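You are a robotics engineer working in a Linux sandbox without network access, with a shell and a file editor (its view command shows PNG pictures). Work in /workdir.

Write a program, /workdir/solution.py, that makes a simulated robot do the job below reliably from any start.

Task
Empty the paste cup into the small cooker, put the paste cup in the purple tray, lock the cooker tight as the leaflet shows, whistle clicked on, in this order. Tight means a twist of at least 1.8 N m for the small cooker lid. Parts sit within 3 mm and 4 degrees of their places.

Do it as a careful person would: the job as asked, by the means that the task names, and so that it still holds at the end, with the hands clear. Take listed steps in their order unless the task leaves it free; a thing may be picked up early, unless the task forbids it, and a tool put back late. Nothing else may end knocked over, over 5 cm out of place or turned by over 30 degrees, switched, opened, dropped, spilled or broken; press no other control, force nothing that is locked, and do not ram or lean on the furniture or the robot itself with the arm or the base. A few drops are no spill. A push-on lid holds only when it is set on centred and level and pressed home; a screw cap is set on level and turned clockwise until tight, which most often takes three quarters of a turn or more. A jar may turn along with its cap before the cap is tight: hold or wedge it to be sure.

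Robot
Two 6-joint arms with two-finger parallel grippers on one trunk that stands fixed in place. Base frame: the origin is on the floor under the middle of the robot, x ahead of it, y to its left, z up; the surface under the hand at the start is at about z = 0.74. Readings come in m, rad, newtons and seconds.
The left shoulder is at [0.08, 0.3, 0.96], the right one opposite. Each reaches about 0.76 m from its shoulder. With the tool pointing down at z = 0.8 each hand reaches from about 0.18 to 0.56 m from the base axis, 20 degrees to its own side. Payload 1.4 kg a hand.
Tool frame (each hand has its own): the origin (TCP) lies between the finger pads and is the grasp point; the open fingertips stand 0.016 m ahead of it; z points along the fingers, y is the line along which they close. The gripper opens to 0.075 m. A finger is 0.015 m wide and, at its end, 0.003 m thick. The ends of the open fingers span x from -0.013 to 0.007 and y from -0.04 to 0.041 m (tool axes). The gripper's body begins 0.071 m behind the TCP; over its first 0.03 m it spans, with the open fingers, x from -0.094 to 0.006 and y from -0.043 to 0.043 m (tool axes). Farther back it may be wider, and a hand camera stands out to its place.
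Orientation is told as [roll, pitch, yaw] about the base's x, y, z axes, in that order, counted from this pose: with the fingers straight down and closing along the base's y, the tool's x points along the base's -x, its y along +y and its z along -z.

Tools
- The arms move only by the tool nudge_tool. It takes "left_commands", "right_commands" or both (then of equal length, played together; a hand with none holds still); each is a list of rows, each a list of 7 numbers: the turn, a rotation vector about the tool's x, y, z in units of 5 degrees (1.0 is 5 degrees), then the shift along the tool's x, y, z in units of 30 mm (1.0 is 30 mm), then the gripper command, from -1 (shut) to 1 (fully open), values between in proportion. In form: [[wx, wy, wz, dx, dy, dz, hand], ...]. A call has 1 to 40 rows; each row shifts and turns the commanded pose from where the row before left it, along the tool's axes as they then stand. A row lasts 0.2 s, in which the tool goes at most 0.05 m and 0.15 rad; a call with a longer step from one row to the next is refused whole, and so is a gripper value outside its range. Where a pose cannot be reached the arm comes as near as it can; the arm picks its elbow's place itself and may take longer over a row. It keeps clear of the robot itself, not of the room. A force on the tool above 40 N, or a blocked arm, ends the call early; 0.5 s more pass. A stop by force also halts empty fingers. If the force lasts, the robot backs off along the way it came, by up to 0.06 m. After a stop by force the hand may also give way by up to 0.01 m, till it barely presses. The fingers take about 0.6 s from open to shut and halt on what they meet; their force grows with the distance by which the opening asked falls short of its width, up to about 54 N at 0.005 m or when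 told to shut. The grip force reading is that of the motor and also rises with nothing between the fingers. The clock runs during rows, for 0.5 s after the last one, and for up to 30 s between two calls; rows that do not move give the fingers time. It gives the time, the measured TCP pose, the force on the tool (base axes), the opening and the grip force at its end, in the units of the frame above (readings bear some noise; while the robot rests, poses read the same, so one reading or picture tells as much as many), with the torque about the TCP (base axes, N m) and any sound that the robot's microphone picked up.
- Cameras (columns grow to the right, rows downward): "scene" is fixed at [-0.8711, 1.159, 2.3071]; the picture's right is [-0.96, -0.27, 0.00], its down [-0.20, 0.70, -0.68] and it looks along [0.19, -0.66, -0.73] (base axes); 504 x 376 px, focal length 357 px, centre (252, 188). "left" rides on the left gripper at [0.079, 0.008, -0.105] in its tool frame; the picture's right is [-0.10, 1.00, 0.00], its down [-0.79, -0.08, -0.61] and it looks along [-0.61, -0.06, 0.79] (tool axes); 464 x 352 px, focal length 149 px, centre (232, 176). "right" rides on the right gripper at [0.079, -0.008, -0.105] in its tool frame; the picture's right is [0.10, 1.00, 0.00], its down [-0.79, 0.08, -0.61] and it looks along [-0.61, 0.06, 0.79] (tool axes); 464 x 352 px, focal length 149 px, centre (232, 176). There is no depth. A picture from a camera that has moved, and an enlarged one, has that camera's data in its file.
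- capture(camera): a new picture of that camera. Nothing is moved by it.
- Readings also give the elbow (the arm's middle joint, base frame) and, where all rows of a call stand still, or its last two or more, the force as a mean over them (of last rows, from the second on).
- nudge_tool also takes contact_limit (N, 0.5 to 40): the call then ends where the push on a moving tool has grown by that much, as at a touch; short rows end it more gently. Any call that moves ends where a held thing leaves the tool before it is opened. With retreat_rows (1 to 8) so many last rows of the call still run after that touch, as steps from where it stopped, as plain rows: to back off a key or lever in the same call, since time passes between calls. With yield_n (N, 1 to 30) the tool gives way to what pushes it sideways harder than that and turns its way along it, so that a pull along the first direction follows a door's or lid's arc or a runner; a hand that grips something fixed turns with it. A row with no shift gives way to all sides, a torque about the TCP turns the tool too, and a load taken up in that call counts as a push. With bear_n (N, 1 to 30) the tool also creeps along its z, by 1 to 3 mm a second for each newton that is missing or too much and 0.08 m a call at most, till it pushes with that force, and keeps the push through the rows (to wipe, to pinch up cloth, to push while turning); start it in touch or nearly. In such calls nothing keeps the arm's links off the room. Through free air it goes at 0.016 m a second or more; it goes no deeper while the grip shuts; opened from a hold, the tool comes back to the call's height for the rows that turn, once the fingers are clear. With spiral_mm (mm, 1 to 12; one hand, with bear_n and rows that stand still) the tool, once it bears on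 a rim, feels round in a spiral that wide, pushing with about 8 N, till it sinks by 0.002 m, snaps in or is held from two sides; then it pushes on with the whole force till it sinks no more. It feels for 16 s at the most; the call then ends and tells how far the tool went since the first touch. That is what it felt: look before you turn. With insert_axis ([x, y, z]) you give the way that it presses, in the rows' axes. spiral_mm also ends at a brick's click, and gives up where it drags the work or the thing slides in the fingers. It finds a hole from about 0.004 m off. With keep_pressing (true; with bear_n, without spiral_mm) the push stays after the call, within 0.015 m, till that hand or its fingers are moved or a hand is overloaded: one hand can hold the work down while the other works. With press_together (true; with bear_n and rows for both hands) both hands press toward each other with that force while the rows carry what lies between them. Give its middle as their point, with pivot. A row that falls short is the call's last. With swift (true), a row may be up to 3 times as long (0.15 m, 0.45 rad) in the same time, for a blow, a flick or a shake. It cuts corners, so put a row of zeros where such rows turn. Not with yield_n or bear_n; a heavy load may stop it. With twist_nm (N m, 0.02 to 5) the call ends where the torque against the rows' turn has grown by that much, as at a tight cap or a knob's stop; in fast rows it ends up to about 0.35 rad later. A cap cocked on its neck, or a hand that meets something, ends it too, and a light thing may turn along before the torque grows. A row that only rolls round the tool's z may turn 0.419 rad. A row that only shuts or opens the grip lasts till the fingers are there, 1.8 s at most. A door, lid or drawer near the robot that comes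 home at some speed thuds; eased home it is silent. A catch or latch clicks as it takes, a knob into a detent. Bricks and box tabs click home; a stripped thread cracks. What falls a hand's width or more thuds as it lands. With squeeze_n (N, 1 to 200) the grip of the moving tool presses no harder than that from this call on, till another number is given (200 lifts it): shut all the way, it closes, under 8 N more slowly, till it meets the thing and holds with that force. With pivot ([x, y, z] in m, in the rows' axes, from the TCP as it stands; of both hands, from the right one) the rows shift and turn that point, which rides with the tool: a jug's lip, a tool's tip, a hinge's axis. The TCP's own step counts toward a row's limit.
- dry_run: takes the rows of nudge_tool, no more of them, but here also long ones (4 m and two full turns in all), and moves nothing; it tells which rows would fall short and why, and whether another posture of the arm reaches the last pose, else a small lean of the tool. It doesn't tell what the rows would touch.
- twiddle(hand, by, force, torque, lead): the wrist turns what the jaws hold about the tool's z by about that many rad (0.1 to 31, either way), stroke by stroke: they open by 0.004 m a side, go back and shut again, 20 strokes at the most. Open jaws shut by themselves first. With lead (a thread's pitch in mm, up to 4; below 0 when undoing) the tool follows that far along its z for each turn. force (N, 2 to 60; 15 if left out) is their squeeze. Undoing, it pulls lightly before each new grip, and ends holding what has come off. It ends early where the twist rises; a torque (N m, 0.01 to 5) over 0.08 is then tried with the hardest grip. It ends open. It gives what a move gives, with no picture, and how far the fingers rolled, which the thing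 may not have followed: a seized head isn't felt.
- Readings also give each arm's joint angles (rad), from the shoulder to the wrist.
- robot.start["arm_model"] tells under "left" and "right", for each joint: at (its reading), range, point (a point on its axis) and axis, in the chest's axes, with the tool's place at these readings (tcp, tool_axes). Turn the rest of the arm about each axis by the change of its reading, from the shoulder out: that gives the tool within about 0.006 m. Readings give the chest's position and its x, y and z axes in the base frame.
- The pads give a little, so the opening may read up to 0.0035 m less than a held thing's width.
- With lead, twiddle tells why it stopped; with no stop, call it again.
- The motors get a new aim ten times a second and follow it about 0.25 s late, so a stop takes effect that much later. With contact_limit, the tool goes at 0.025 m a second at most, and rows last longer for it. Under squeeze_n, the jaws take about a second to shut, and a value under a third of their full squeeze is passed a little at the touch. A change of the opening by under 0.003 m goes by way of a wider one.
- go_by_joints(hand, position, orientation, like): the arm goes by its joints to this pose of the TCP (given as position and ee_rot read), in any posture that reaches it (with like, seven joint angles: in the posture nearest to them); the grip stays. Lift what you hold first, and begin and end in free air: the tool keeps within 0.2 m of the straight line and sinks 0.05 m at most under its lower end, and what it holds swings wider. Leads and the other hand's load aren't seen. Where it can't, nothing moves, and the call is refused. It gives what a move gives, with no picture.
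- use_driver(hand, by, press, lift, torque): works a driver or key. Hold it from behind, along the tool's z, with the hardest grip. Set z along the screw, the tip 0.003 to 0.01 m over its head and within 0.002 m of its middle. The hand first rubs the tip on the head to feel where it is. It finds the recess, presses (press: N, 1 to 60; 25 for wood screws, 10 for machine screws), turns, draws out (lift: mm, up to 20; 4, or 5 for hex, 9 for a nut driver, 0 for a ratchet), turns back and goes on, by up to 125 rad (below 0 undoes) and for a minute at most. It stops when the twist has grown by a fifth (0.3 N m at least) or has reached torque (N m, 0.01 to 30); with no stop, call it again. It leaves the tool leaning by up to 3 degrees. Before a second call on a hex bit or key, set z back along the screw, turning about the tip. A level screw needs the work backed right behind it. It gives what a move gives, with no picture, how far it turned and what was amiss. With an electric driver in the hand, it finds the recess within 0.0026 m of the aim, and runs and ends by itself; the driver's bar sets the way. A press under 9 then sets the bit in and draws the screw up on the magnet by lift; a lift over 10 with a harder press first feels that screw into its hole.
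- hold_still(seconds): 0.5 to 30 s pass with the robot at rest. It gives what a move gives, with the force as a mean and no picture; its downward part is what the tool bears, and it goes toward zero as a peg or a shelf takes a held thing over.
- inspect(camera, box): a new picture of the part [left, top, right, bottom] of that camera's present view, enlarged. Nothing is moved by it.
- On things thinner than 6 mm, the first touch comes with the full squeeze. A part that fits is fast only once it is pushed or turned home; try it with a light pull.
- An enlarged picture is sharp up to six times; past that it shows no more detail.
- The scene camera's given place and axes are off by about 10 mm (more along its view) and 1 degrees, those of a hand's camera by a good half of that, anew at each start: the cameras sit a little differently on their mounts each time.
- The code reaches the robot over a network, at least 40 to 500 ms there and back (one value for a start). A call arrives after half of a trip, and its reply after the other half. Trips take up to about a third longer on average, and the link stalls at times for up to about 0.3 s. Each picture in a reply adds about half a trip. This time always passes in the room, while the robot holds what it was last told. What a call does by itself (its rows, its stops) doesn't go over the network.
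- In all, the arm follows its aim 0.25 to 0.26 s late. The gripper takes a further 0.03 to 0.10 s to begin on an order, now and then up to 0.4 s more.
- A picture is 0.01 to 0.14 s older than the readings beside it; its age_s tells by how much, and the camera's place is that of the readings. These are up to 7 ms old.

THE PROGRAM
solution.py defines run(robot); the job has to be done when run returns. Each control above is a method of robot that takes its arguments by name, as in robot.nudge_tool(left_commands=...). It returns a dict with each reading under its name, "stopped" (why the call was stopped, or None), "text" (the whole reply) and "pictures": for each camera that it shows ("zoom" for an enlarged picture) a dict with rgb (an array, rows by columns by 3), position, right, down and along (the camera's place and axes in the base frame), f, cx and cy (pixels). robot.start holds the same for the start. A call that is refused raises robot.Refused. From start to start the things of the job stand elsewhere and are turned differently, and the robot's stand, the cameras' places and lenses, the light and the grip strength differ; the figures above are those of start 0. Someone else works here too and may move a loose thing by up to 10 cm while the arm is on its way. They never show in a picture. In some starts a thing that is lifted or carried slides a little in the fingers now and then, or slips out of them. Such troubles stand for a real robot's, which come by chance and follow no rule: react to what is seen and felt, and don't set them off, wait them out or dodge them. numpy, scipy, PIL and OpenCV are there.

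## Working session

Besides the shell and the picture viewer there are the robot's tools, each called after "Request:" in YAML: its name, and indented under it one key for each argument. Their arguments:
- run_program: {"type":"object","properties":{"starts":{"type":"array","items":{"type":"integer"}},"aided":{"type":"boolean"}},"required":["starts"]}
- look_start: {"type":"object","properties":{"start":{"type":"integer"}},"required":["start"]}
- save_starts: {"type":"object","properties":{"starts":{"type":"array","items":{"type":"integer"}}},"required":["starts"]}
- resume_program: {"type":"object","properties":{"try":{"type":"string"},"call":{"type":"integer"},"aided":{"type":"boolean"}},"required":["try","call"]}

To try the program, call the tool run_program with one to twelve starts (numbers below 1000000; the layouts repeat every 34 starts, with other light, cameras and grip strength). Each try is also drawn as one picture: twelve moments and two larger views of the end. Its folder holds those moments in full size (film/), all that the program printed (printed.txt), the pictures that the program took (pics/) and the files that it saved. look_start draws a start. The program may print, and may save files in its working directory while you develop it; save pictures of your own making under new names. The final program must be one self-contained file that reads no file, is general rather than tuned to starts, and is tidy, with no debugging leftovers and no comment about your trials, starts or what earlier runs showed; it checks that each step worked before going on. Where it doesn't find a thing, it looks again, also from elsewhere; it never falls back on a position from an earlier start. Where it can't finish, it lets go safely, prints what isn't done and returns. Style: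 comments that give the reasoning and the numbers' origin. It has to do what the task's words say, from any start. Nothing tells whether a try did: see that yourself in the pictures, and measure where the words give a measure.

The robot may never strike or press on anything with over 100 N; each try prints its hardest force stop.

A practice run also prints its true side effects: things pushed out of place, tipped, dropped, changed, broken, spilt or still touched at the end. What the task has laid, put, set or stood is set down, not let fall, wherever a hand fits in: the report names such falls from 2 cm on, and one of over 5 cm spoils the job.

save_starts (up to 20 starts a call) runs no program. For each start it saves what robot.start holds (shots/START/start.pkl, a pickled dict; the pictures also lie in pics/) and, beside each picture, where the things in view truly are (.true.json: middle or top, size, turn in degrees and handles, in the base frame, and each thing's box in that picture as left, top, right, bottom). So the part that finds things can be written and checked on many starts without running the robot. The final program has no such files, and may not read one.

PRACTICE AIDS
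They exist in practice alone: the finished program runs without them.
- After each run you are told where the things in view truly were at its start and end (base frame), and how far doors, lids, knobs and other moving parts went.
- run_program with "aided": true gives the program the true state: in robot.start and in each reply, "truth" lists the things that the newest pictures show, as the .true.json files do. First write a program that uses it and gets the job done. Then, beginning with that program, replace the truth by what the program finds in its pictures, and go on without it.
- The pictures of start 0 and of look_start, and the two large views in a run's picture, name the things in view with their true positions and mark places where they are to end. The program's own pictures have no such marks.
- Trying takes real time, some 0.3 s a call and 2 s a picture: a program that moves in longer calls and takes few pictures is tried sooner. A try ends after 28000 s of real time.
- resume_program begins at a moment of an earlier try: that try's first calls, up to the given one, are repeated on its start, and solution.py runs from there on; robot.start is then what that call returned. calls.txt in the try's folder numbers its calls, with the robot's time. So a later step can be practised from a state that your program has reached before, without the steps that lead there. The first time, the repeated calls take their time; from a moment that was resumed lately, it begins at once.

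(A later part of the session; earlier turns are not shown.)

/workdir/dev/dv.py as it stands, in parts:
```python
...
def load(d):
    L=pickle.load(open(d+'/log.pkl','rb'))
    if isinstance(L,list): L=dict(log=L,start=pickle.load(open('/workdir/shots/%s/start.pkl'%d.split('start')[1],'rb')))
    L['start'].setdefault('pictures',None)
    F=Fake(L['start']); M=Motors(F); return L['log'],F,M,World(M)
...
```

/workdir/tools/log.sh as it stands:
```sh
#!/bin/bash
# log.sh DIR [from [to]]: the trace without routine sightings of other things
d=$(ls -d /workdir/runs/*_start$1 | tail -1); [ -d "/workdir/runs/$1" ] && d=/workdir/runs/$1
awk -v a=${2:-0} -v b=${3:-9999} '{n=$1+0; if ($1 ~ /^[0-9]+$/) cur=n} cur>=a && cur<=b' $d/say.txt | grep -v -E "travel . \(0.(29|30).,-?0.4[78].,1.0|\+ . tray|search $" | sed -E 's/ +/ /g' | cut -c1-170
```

```bash
cd /workdir; for s in 0 1 3 5 6 9 14 22; do echo == $s; tools/log.sh 029_start$s 0 135 2>/dev/null | awk '/seat_gasket/{on=1} /set_lid/{on=0} on' | grep -E "sink|SEATED|TROUBLE|jaws" | cut -c1-120 | head -12; done
```

```text
== 0
 47 134.4 jaws r 0 -> 6.3
 67 167.1 sink 13.1 gasket rel(0.4,-1.0,105.9) l0.6 F(-1.3,-1.1,1.0) lead(-0.0,1.5,0.1,0.0,0.2,-0.1) 
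 67 167.1 SEATED False gasket (-0.5,1.1) up -4.1 tilt 0.3 yaw 149.7
 67 167.1 TROUBLE the gasket has strayed on the way down
 89 209.4 sink 12.6 gasket rel(1.1,-0.5,106.4) l0.4 F(-0.6,-1.1,1.1) lead(0.0,1.6,-0.0,0.1,-0.0,-0.0) 
 89 209.4 SEATED True gasket (-0.9,0.3) up -3.6 tilt 0.3 yaw 150.1
 90 210.9 jaws r 30 -> 30.0 gasket rel(2.8,-8.3,108.2) l1.6
 93 213.4 SEATED True gasket (-0.7,0.8) up 1.2 tilt 0.6 yaw 150.1
== 1
 71 200.1 jaws l 0 -> 6.1
 74 207.7 TROUBLE the arm was stopped: stopped in row 10 (left hand): the held thing left the tool; the commanded pose i
 85 232.8 jaws l 0 -> 6.6
102 266.1 sink 15.3 gasket rel(-0.7,-0.4,106.6) l0.4 F(-1.6,1.2,2.0) lead(-0.0,1.4,-0.1,0.0,-0.0,0.1) 
102 266.1 SEATED True gasket (-1.0,-0.5) up -3.4 tilt 0.3 yaw -39.9
103 267.8 jaws l 30 -> 29.4 gasket rel(-5.2,-5.0,107.8) l1.2
106 270.5 SEATED False gasket (-3.6,2.4) up 2.3 tilt 0.2 yaw -39.9
106 270.5 TROUBLE the gasket does not lie in its seat
120 306.0 jaws l 0 -> 9.8
120 306.0 TROUBLE the gasket is not in the hand
121 307.7 jaws l 30 -> 29.9
132 336.5 jaws l 0 -> 9.3
== 3
 67 192.8 jaws r 0 -> 6.4
 81 221.0 sink 14.2 gasket rel(0.0,-0.5,108.8) l0.1 F(0.6,0.6,2.4) lead(0.0,1.7,0.0,-0.1,-0.0,0.0) 
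 81 221.0 SEATED True gasket (0.2,0.8) up -1.2 tilt 0.5 yaw -179.5
 82 222.4 jaws r 30 -> 30.3 gasket rel(0.1,-0.5,108.8) l0.2
 85 224.9 SEATED False gasket (2.8,1.4) up 3.6 tilt 1.7 yaw -179.5
 85 224.9 TROUBLE the gasket does not lie in its seat
 95 249.6 jaws r 0 -> 5.8
108 269.3 sink 18.5 gasket rel(0.1,0.4,105.6) l0.5 F(-1.9,-0.7,1.1) lead(0.0,1.3,0.1,-0.1,-0.0,-0.0) 
108 269.3 SEATED False gasket (0.6,-0.0) up -4.4 tilt 0.2 yaw -180.0
108 269.3 TROUBLE the gasket has strayed on the way down
125 303.1 sink 14.7 gasket rel(0.6,-0.7,105.9) l0.7 F(-1.3,-1.1,0.2) lead(0.0,1.2,0.1,-0.1,-0.0,0.1) 
125 303.1 SEATED False gasket (-0.3,0.7) up -4.1 tilt 0.4 yaw -180.0
== 5
 50 132.1 jaws r 0 -> 6.1
 67 160.3 sink 19.2 gasket rel(-0.3,0.3,108.7) l0.6 F(-2.6,-1.6,3.9) lead(0.0,2.2,-0.2,0.3,-0.1,0.0) 
 67 160.3 SEATED True gasket (0.3,0.0) up -1.3 tilt 0.7 yaw 149.4
 68 161.7 jaws r 30 -> 30.1 gasket rel(2.6,-5.5,110.2) l0.9
 71 164.1 SEATED True gasket (0.0,-0.8) up 1.8 tilt 0.2 yaw 149.4
== 6
 50 131.9 jaws l 0 -> 6.0
 77 170.6 sink 12.7 gasket rel(-0.4,1.8,107.3) l0.8 F(-0.9,1.1,1.2) lead(0.0,1.8,0.0,-0.3,0.1,-0.1) 
 77 170.6 SEATED True gasket (1.3,-0.4) up -2.7 tilt 0.3 yaw 179.9
 78 171.9 jaws l 30 -> 30.1 gasket rel(-0.3,1.6,107.4) l0.8
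 81 174.3 SEATED True gasket (0.8,0.9) up 1.3 tilt 0.3 yaw 179.9
== 9
 46 130.4 jaws l 0 -> 6.5
 54 150.2 sink 22.9 z0.7408 F(-1.9,1.4,0.5) lead(-0.0,1.9,-0.1,0.1,0.0,-0.0) 
 56 153.1 jaws l 30 -> 30.5 z0.7403
 67 175.1 jaws r 0 -> 6.0
 83 204.2 sink 14.6 gasket rel(0.5,-0.1,107.2) l0.5 F(-1.7,-1.2,1.4) lead(0.0,1.8,-0.1,0.1,-0.0,0.0) 
 83 204.2 SEATED True gasket (-0.4,0.2) up -2.8 tilt 0.5 yaw 139.5
 84 205.5 jaws r 30 -> 30.1 gasket rel(0.5,-0.1,107.2) l0.4
 87 207.9 SEATED True gasket (0.7,1.5) up 1.8 tilt 0.6 yaw 139.5
== 14
 43 107.5 jaws l 0 -> 6.1
 63 142.2 sink 12.7 gasket rel(-0.2,0.2,106.1) l0.6 F(-1.3,1.1,2.1) lead(-0.0,1.6,0.0,0.0,-0.0,0.1) 
 63 142.2 SEATED True gasket (-0.5,0.0) up -3.9 tilt 0.5 yaw -29.0
 64 143.6 jaws l 30 -> 29.8 gasket rel(-4.0,-5.7,107.7) l1.5
 67 146.0 SEATED True gasket (-0.4,-2.4) up 0.7 tilt 0.6 yaw -29.0
== 22
 63 168.0 jaws l 0 -> 6.9
 71 201.5 sink 19.0 z0.7463 F(-1.9,4.6,4.0) lead(-0.0,2.1,0.3,-0.1,0.0,-0.1) 
 73 204.4 jaws l 30 -> 29.4 z0.7460
 83 236.8 jaws r 0 -> 6.0
 97 267.4 sink 14.0 gasket rel(1.4,0.6,105.4) l0.1 F(-2.1,-1.1,0.9) lead(0.0,1.6,-0.1,0.1,0.0,-0.0) 
 97 267.4 SEATED False gasket (-0.2,-0.9) up -4.6 tilt 0.3 yaw 160.2
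 97 267.4 TROUBLE the gasket has strayed on the way down
114 299.3 sink 15.2 gasket rel(0.1,-0.1,106.9) l0.7 F(-1.6,-1.8,1.2) lead(0.0,1.8,-0.1,0.2,0.1,0.0) 
114 299.3 SEATED True gasket (0.2,0.5) up -3.1 tilt 0.5 yaw 160.0
115 300.7 jaws r 30 -> 29.9 gasket rel(1.8,-7.5,108.6) l1.3
118 303.1 SEATED True gasket (-1.0,1.3) up 0.1 tilt 1.2 yaw 160.0
```

```bash
cd /workdir; grep -l "held thing left" runs/*/say.txt runs/*/printed.txt 2>/dev/null | xargs -n1 dirname | sort -u; ls runs | wc -l; ls runs | sed 's/_start.*//' | sort -u | tail -12 | while read r; do echo -n "$r: "; ls -d runs/${r}_* | sed 's/.*start//' | tr '\n' ' '; echo; done; ls runs/029_start1; cat runs/029_start1/printed.txt | head -20
```

```text
runs/026_start5
runs/029_start1
runs/029_start3
runs/029_start5
57
018: 0 
019: 0 
020: 0 4 
021: 0 1 10 11 13 2 3 5 6 7 8 9 
022: 28 4 
023: 0 
024: 0 
025: 0 5 
026: 0 2 4 5 
027: 0 
028: 0 3 5 6 
029: 0 1 14 22 3 5 6 9 
calls.txt
film
film.png
log.pkl
pics
printed.txt
say.txt
solution.py
state000.pkl
state009.pkl
state029.pkl
state063.pkl
state079.pkl
state110.pkl
state126.pkl
state158.pkl
state182.pkl
state203.pkl
state221.pkl
state224.pkl
state261.pkl
state265.pkl
state289.pkl
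state293.pkl
state322.pkl
state326.pkl
state345.pkl
state360.pkl
state379.pkl
state401.pkl
state466.pkl
v004.jpg
v005.jpg
v007.jpg
v009.jpg
v011.jpg
v013.jpg
v017.jpg
v022.jpg
v023.jpg
v030.jpg
v034.jpg
v035.jpg
v043.jpg
v045.jpg
v047.jpg
v051.jpg
v054.jpg
v055.jpg
v062.jpg
v066.jpg
v068.jpg
v073.jpg
v077.jpg
v079.jpg
v081.jpg
v083.jpg
v087.jpg
v090.jpg
v091.jpg
v093.jpg
v094.jpg
v096.jpg
v097.jpg
v100.jpg
v101.jpg
v105.jpg
v106.jpg
v110.jpg
v112.jpg
v114.jpg
v126.jpg
v128.jpg
v130.jpg
v134.jpg
v137.jpg
v138.jpg
v143.jpg
v144.jpg
v147.jpg
v148.jpg
v152.jpg
v153.jpg
v157.jpg
v158.jpg
v160.jpg
v162.jpg
v168.jpg
v169.jpg
v176.jpg
v180.jpg
v182.jpg
v184.jpg
v186.jpg
v192.jpg
v193.jpg
v196.jpg
v199.jpg
v203.jpg
v217.jpg
v221.jpg
v224.jpg
v226.jpg
v228.jpg
v238.jpg
v239.jpg
v244.jpg
v247.jpg
v252.jpg
v254.jpg
v257.jpg
v261.jpg
v265.jpg
v267.jpg
v269.jpg
v275.jpg
v276.jpg
v279.jpg
v282.jpg
v285.jpg
v289.jpg
v293.jpg
v295.jpg
v297.jpg
v304.jpg
v305.jpg
v311.jpg
v315.jpg
v318.jpg
v322.jpg
v326.jpg
v328.jpg
v330.jpg
v336.jpg
v337.jpg
v340.jpg
v345.jpg
v348.jpg
v349.jpg
v355.jpg
v360.jpg
v363.jpg
v364.jpg
v370.jpg
v372.jpg
v375.jpg
v379.jpg
v401.jpg
v403.jpg
v405.jpg
v410.jpg
v414.jpg
v415.jpg
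v420.jpg
v421.jpg
v425.jpg
v426.jpg
v429.jpg
v433.jpg
v434.jpg
v437.jpg
v439.jpg
v440.jpg
v443.jpg
v444.jpg
v447.jpg
v452.jpg
v453.jpg
v456.jpg
v458.jpg
v459.jpg
v466.jpg
v467.jpg
v470.jpg
v471.jpg
v477.jpg
v478.jpg
v484.jpg
Trouble: the arm was stopped: stopped in row 10 (left hand): the held thing left the tool; the commanded pose is now the measured one.
Trouble: the gasket does not lie in its seat.
Trouble: the gasket is not in the hand.
Trouble: the lid is not where it was.
Trouble: the lid is not where it was.
Trouble: the lid is not in its seat.
Trouble: the lid is not in its seat.
Trouble: the lid is not in its seat.
Trouble: the lid is not in its seat.
Trouble: the lid could not be lined up.
Trouble: the lid could not be lined up.
Trouble: the whistle has not clicked on.
All steps are done.
```

```bash
cd /workdir; tools/log.sh 029_start1 70 86 2>/dev/null | grep -v -E "\+ . (cup|whistle|lid|pot)" | cut -c1-200; echo; tools/log.sh 029_start5 355 376 2>/dev/null | grep -v -E "\+ . (cup|lid|pot)"| cut -c1-200; echo;  tools/log.sh 029_start3 170 181 2>/dev/null | grep -v -E "\+ . (cup|lid|pot)"| cut -c1-200
```

```text
 70 198.3 adjust(0.00,0.00,0.00,-0.60,0.16,0.00)
 70 198.3 settled (0.3,-0.2,-0.4)
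 71 200.1 jaws l 0 -> 6.1
 72 203.0 straight l to(0.455,0.320,0.831) miss(0.6,0.0,0.9) rot(0.0,-0.1,0.1)
 72 203.0 carry gasket 
 73 203.0 + l gasket s0.8 at(0.4798,0.2481,0.8033) l6.5 err(3.8,1.1,10.3) 0.99/1.06 !22
 TEXT left joints allow a turn about the tool's z of: [2.269, -1.92]
 TEXT stopped in row 10 (left hand): the held thing left the tool; the commanded pose is now the measured one
 74 207.7 TROUBLE the arm was stopped: stopped in row 10 (left hand): the held thing left the tool; the commanded pose is now the measured one
 74 207.7 recover 
 76 213.9 travel r (0.333,-0.299,1.080) t20 miss(-0.0,0.6,-0.6,-0.0,0.4,0.4)
 78 218.2 travel l (0.328,0.299,1.078) t20 miss(-0.2,-0.7,1.1,-0.4,-0.1,-0.3)
 79 218.2 + l gasket s1.0 at(0.5094,0.2290,0.7501) l2.2 err(0.4,2.0,8.1) 0.90/0.64 !3
 79 218.2 seat_gasket
 79 218.2 pick left gasket 
 80 223.9 travel l (0.508,0.303,0.877) t39 miss(-0.3,0.3,0.1,-0.6,0.1,0.0)
 81 223.9 + l gasket s0.8 at(0.5105,0.2289,0.7502) l3.6 err(1.5,1.9,8.2) 0.94/0.72 !12
 82 228.3 straight l to(0.508,0.305,0.789) miss(2.8,-1.3,-1.8) rot(0.3,0.0,0.0)
 83 228.3 + l gasket s0.9 at(0.5107,0.2287,0.7500) l4.0 err(1.7,1.7,8.0) 0.58/0.87 !4
 84 231.2 straight l to(0.508,0.304,0.770) miss(1.2,-0.9,-0.6) rot(0.0,-0.1,-0.0)
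 84 231.2 settled (0.3,-0.4,-0.5)
 85 232.8 jaws l 0 -> 6.6
 86 235.7 straight l to(0.509,0.304,0.829) miss(1.3,-0.1,-3.9) rot(-0.0,-0.1,0.1)
 86 235.7 carry gasket 

355 627.4 lean -5.0 whistle rel(-8.4,-2.1,39.7) l0.6 F(-2.9,-1.3,6.6) 
356 629.0 lean -8.0 whistle rel(-9.0,-1.9,38.3) l0.8 F(-3.3,-1.2,10.2) 
357 630.8 straight r to(0.505,-0.135,0.912) miss(1.2,0.2,-0.4) rot(0.0,-0.0,-0.4)
357 630.8 TROUBLE the whistle has not clicked on
357 630.8 recover 
358 633.2 straight r to(0.506,-0.135,0.971) miss(-0.5,0.3,-0.5) rot(-0.0,-0.0,-0.1)
360 642.0 travel r (0.472,-0.515,1.005) t55 miss(-0.1,-0.1,-0.1,0.3,0.4,0.5)
361 644.2 travel l (0.330,0.300,1.083) t20 miss(-0.3,-0.3,-0.3,0.1,0.3,-0.2)
362 644.2 click_whistle
362 644.2 carry whistle 
363 644.2 + r whistle s0.6 at(0.4806,-0.5186,0.9815) l0.7 err(17.6,1.4,1.5) 0.74/0.71 !1
 TEXT right joints allow a turn about the tool's z of: [2.094, -2.094]
 TEXT heard: thud
 TEXT stopped in row 13 (right hand): the held thing left the tool; the commanded pose is now the measured one
364 649.3 TROUBLE the arm was stopped: stopped in row 13 (right hand): the held thing left the tool; the commanded pose is now the measured one
364 649.3 recover 
367 656.8 travel r (0.333,-0.300,1.078) t19 miss(-0.1,1.2,-0.7,0.3,0.2,0.4)
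369 660.3 travel l (0.326,0.302,1.080) t19 miss(0.4,-0.3,0.2,0.8,-0.2,0.4)
371 663.8 travel r (0.351,-0.098,1.048) t16 miss(-0.5,1.2,-1.0,0.8,1.3,0.1)
372 663.8 + r whistle s0.9 at(0.5293,-0.4574,0.7400) l0.0 err(-7.7,31.6,9.0) 0.65/0.36 !0
372 663.8 click_whistle
372 663.8 pick right whistle 
373 668.9 travel r (0.517,-0.462,0.870) t39 miss(-0.8,-1.8,2.5,-0.5,-0.8,-0.5)
374 668.9 MISS r whistle s0.9 at(0.5293,-0.4574,0.7400) l0.0 err(-7.7,31.6,9.0) 0.33/0.47 !0
374 668.9 TROUBLE the whistle is not where it was
real 1581 s, 376 calls, 112 pictures {'inspect': 177, 'nudge_tool': 1249, 'capture': 49} cpu 93

170 396.0 + l gasket s0.5 at(0.5031,-0.1784,0.8624) l1.9 err(0.1,-0.4,5.4) 0.98/0.89 !0
171 396.0 + r gasket s0.9 at(0.5029,-0.1780,0.8621) l1.8 err(-0.1,-0.0,5.1) 0.98/0.99 !1
172 398.5 adjust(0.00,0.00,0.00,0.34,-0.00,0.00) gasket rel(4.1,2.0,121.2) l1.6
172 398.5 settled (0.8,0.3,0.2)
173 398.5 + l gasket s0.5 at(0.5027,-0.1783,0.8618) l1.8 err(0.7,-0.3,4.8) 0.98/0.89 !1
174 398.5 + r gasket s0.9 at(0.5026,-0.1784,0.8615) l1.7 err(0.6,-0.4,4.5) 0.98/0.99 !1
175 401.9 sink 17.2 gasket rel(0.5,0.2,105.7) l0.5 F(-0.3,-1.7,1.2) lead(0.0,1.3,0.1,-0.2,-0.0,-0.0) 
175 401.9 SEATED False gasket (0.1,-0.1) up -4.3 tilt 0.2 yaw -180.0
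175 401.9 TROUBLE the gasket has strayed on the way down
175 401.9 set_down gasket 
175 401.9 carry gasket 
176 401.9 + r gasket s0.5 at(0.4991,-0.1803,0.8462) l0.2 err(1.1,-0.3,1.2) 1.00/1.01 !1
 TEXT right joints allow a turn about the tool's z of: [1.92, -2.094]
 TEXT stopped in row 7 (right hand): the held thing left the tool; the commanded pose is now the measured one
177 407.6 TROUBLE the arm was stopped: stopped in row 7 (right hand): the held thing left the tool; the commanded pose is now the measured one
177 407.6 recover 
179 416.1 travel r (0.313,-0.476,1.072) t19 miss(1.2,2.3,-0.8,-0.5,1.6,-0.4)
real 967 s, 181 calls, 70 pictures {'inspect': 105, 'nudge_tool': 724, 'capture': 44} cpu 79
```

```bash
cd /workdir; sed -n 150,162p runs/029_start6/calls.txt | cut -c1-250; python3 - <<'E'
import pickle,numpy as np
np.set_printoptions(precision=3,suppress=True,linewidth=200)
L=pickle.load(open('runs/029_start6/log.pkl','rb'))
for n,r in L['moves']:
    if 156<=n<=160 or 178<=n<=182:
        print(n,r['time_s'],r['stopped'],np.array(r['right_position']),np.array(r['right_joint angles']),r['right_contact_force'],np.array(r['left_position']),r['left_contact_force'])
print(r.keys())
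E
grep -h -i "blocked" runs/*/say.txt | cut -c1-140 | sort | uniq -c | head
```

```text
150 332.4 s nudge_tool
151 333.8 s nudge_tool
152 335.2 s nudge_tool
153 336.6 s nudge_tool
154 337.9 s nudge_tool
155 339.4 s nudge_tool
156 340.8 s nudge_tool
157 342.2 s nudge_tool
158 343.6 s nudge_tool
159 345.5 s nudge_tool
160 347.9 s nudge_tool
161 350.5 s nudge_tool
162 356.0 s nudge_tool
156 340.8 None [ 0.265 -0.02   0.89 ] [ 0.681 -0.068  0.     2.655 -0.387  0.869 -0.581] [-2.7, -5.3, -2.3] [0.319 0.048 0.822] [2.5, 4.4, -2.6]
157 342.2 None [ 0.267 -0.017  0.891] [ 0.686 -0.065  0.     2.653 -0.403  0.876 -0.578] [-5.9, -4.6, -2.0] [0.316 0.044 0.824] [4.6, 4.0, -2.0]
158 343.6 None [ 0.27  -0.013  0.892] [ 0.696 -0.045  0.     2.642 -0.428  0.89  -0.567] [-6.2, -7.5, -2.8] [0.315 0.043 0.825] [5.5, 4.9, -3.1]
159 345.5 stopped in row 4 (right hand): the arm was blocked (hand on something outside); the commanded pose is now the measured one [ 0.272 -0.005  0.893] [ 0.709 -0.021  0.     2.625 -0.449  0.895 -0.545] [-2.5, -0.8, 0.8] [0.316 0.044 0.825] [1.0, 2.3, 0.0]
160 347.9 None [ 0.272 -0.005  0.892] [ 0.709 -0.021  0.     2.625 -0.447  0.895 -0.55 ] [-1.4, -0.2, 0.2] [0.317 0.046 0.884] [-0.6, -0.5, -0.8]
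178 390.5 None [0.28  0.007 0.889] [ 0.721  0.049  0.     2.56  -0.438  0.897 -0.545] [-6.3, -7.4, -0.4] [0.313 0.046 0.823] [5.7, 7.0, -0.9]
179 392.0 None [0.288 0.015 0.897] [ 0.723  0.059  0.     2.532 -0.456  0.902 -0.539] [-7.6, -7.0, -0.3] [0.311 0.044 0.823] [6.2, 5.9, -1.9]
180 393.4 None [0.291 0.023 0.895] [ 0.726  0.099  0.     2.494 -0.45   0.888 -0.524] [-12.5, -15.4, 3.0] [0.314 0.048 0.822] [9.6, 12.7, -0.9]
181 394.8 None [0.293 0.026 0.894] [ 0.724  0.119  0.     2.468 -0.433  0.881 -0.517] [-15.5, -19.3, 4.5] [0.315 0.05  0.822] [10.9, 15.4, -1.0]
182 397.2 None [0.283 0.023 0.889] [ 0.738  0.106  0.     2.499 -0.438  0.887 -0.515] [1.2, 2.1, -1.4] [0.327 0.062 0.826] [-1.9, 0.3, 0.5]
dict_keys(['stopped', 'time_s', 'left_position', 'left_ee_rot', 'left_contact_force', 'left_wrist_torque', 'left_width', 'left_grip_force', 'left_joint angles', 'left_elbow', 'right_position', 'right_ee_rot', 'right_contact_force', 'right_wrist_torque', 'right_width', 'right_grip_force', 'right_joint angles', 'right_elbow', "right joints allow a turn about the tool's z of", 'chest position', 'chest axes', 'stops so far'])
      1     TEXT stopped in row 19 (right hand): the arm was blocked; the commanded pose is now the measured one
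      1     TEXT stopped in row 4 (right hand): the arm was blocked (hand on something outside); the commanded pose is now the measured one
      1     TEXT stopped in row 6 (right hand): the arm was blocked; the commanded pose is now the measured one
      1 0.022 22 [ -1.6   0.3 -15.8] [-2.27, -1.16, 23.73] ['stops so far: 1', 'stopped in row 6 (right hand): the arm was blocked; the commanded po
      1 159 345.5   TROUBLE the arm was stopped: stopped in row 4 (right hand): the arm was blocked (hand on something outside); the commanded pose 
      1 287 667.9     TROUBLE the arm was stopped: stopped in row 19 (right hand): the arm was blocked; the commanded pose is now the measured one
      1 299 712.9    TROUBLE the arm was stopped: stopped in row 6 (right hand): the arm was blocked; the commanded pose is now the measured one
```

```bash
cd /workdir; tools/log.sh 029_start6 186 245 2>/dev/null | grep -v -E "\+ . (cup|pot)|MISS . (cup|pot)"| cut -c1-160 | tail -62
```

```text
205 446.6 adjust(0.00,0.00,0.00,-1.31,-0.52,0.00) whistle rel(-0.9,0.6,60.5) l1.8
206 447.6 adjust(0.00,0.00,0.00,-0.61,0.00,0.00) whistle rel(-0.5,-0.2,61.1) l2.0
207 448.6 adjust(0.00,0.00,0.00,-0.39,0.16,0.00) whistle rel(1.6,-2.2,62.6) l2.7
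208 449.6 adjust(0.00,0.00,0.00,0.35,0.00,0.00) whistle rel(2.5,-1.2,62.5) l2.5
208 449.6 settled (1.9,-0.2,0.3)
209 449.6 + r lid s0.8 at(0.4412,-0.1037,0.8364)y131.5 l0.4 err(3.2,2.5,-0.6)y0.5 0.80/0.62 0.76/0.62 !2
209 449.6 MISS r whistle s0.0 at(0.4437,-0.1049,0.8989) l2.5 err(3.7,2.1,-1.1) 
210 449.6 + l lid s0.5 at(0.4412,-0.1035,0.8364)y131.6 l0.5 err(3.2,2.7,-0.6)y0.6 0.65/0.69 !2
210 449.6 + l whistle s0.5 at(0.4437,-0.1051,0.8996) l2.7 err(3.7,1.9,-0.4) 0.97/0.60 !0
211 451.9 adjust(0.00,0.00,0.00,0.35,-0.24,0.00) whistle rel(1.2,-2.4,63.4) l2.9
212 452.9 adjust(0.00,0.00,0.00,0.27,0.22,0.00) whistle rel(0.2,1.2,61.6) l1.9
213 453.9 adjust(0.00,0.00,0.00,-0.58,-0.30,0.00) whistle rel(1.0,-0.0,62.5) l2.3
214 454.8 adjust(0.00,0.00,0.00,-0.20,-0.24,0.00) whistle rel(0.3,-2.5,63.3) l2.8
214 454.8 settled (-0.9,-1.7,0.4)
215 454.8 + r lid s0.8 at(0.4414,-0.1037,0.8364)y131.5 l0.5 err(3.4,2.5,-0.6)y0.5 0.60/0.62 0.76/0.61 !2
215 454.8 MISS r whistle s0.0 at(0.4416,-0.1061,0.8997) l2.8 err(3.6,1.9,0.7) 
216 454.8 + l lid s0.5 at(0.4414,-0.1039,0.8364)y131.5 l0.5 err(3.3,2.2,-0.6)y0.5 0.68/0.70 !1
216 454.8 + l whistle s0.5 at(0.4417,-0.1059,0.8996) l2.7 err(3.7,2.1,0.6) 1.00/0.68 !0
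217 458.3 sink 23.7 whistle rel(-1.2,-0.2,45.5) l1.6 F(-0.6,1.5,-0.1) lead(-0.0,2.0,-0.1,0.1,0.0,0.1) 
218 459.9 straight l to(0.439,-0.102,0.914) miss(-0.1,-0.0,-2.5) rot(-0.0,0.0,0.0)
218 459.9 lower whistle goal:lid right
219 459.9 + l whistle s0.5 at(0.4401,-0.1042,0.8913) l1.5 err(3.1,1.8,-0.7) 1.00/0.74 !0
220 461.9 straight l to(0.442,-0.105,0.918) miss(0.5,1.4,-2.9) rot(-0.2,0.5,-0.3)
221 462.8 adjust(0.00,0.00,0.00,-0.14,-0.42,0.00) whistle rel(2.2,-2.8,57.8) l1.5
221 462.8 settled (-0.4,-0.0,-0.4)
222 462.8 + r lid s0.8 at(0.4414,-0.1040,0.8363)y131.6 l0.5 err(3.4,2.2,-0.7)y0.6 0.66/0.62 0.75/0.60 !4
222 462.8 MISS r whistle s0.0 at(0.4437,-0.1067,0.8942) l1.5 err(3.7,2.3,0.2) 
223 462.8 + l lid s0.5 at(0.4416,-0.1041,0.8363)y131.6 l0.5 err(3.6,2.1,-0.7)y0.6 0.76/0.68 !2
223 462.8 + l whistle s0.5 at(0.4431,-0.1071,0.8937) l1.5 err(4.1,1.9,-0.3) 1.00/0.52 !0
224 465.1 adjust(0.00,0.00,0.00,-0.15,0.30,0.00) whistle rel(2.1,-2.9,57.3) l1.5
224 465.1 settled (-0.6,-0.1,-0.5)
225 465.1 + r lid s0.8 at(0.4415,-0.1037,0.8363)y131.6 l0.5 err(3.5,2.4,-0.7)y0.6 0.80/0.62 0.69/0.60 !1
225 465.1 MISS r whistle s0.0 at(0.4437,-0.1068,0.8935) l1.5 err(2.7,2.2,-0.5) 
226 465.1 + l lid s0.5 at(0.4411,-0.1040,0.8363)y131.5 l0.5 err(3.1,2.2,-0.7)y0.5 0.64/0.69 !1
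226 465.1 + l whistle s0.5 at(0.4441,-0.1065,0.8938) l1.7 err(3.1,2.5,-0.2) 1.00/0.64 !0
227 468.4 sink 18.0 whistle rel(1.6,-1.2,47.8) l0.7 F(-2.2,3.3,1.5) lead(0.0,2.4,-0.2,0.1,-0.1,0.1) 
228 470.0 straight l to(0.441,-0.103,0.917) miss(-0.2,0.1,-1.0) rot(0.0,0.0,0.1)
228 470.0 lower whistle goal:lid right
229 470.0 + l whistle s0.5 at(0.4426,-0.1051,0.8950) l0.5 err(3.6,1.9,-1.0) 1.00/0.72 !0
230 471.9 straight l to(0.438,-0.100,0.917) miss(1.1,0.4,-0.7) rot(-0.2,0.1,-0.4)
231 472.9 adjust(0.00,0.00,0.00,0.13,-0.32,0.00) whistle rel(-2.4,1.4,58.7) l1.5
232 473.9 adjust(0.00,0.00,0.00,-0.17,0.28,0.00) whistle rel(-1.7,2.0,58.6) l1.5
232 473.9 settled (-0.4,0.5,-0.3)
233 473.9 + r lid s0.8 at(0.4412,-0.1038,0.8363)y131.5 l0.5 err(3.2,2.4,-0.7)y0.5 0.78/0.60 0.75/0.61 !1
233 473.9 MISS r whistle s0.0 at(0.4395,-0.1019,0.8949) l1.5 err(3.5,2.1,-0.1) 
234 473.9 + l lid s0.5 at(0.4412,-0.1039,0.8363)y131.5 l0.5 err(3.2,2.3,-0.7)y0.5 0.58/0.63 !2
234 473.9 + l whistle s0.5 at(0.4400,-0.1013,0.8950) l1.6 err(4.0,2.7,0.0) 1.00/0.63 !0
235 477.3 sink 19.3 whistle rel(-0.9,2.4,45.5) l0.5 F(-0.4,1.1,0.5) lead(-0.0,1.8,0.2,0.3,-0.0,0.1) 
236 478.9 lean -1.0 whistle rel(-0.7,2.1,45.0) l0.6 F(1.1,0.4,0.7) 
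237 480.4 lean -3.0 whistle rel(-0.6,1.9,37.4) l0.3 F(1.5,-1.6,1.5) 
238 482.0 lean -5.0 whistle rel(-0.8,2.2,34.8) l0.4 F(0.6,-1.2,2.6) 
 TEXT heard: snap
239 483.6 lean -8.0 whistle rel(-1.3,1.9,33.2) l0.6 F(1.0,-1.3,5.0) heard: snap
239 483.6 release whistle lid
 TEXT left joints allow a turn about the tool's z of: [2.094, -2.094]
 TEXT stops so far: 2, the hardest at 40 N
 TEXT stopped in row 2 (left hand): the force on the tool passed its limit at 40 N (the readings are from after the stop); the commanded pose is now the measure
240 484.5 TROUBLE the arm was stopped: stopped in row 2 (left hand): the force on the tool passed its limit at 40 N (the readings are from after the stop); the 
240 484.5 recover 
241 486.9 straight l to(0.434,-0.095,0.944) miss(-0.8,1.5,-6.9) rot(-0.0,1.0,0.2)
244 496.8 travel r (0.328,-0.299,1.077) t18 miss(0.7,0.5,0.1,0.6,-0.6,0.6)
245 496.8 + r lid s0.9 at(0.4407,-0.1040,0.8362)y131.7 l0.5 err(2.7,2.2,-0.8)y0.7 0.93/0.55 0.94/0.64 !1
```

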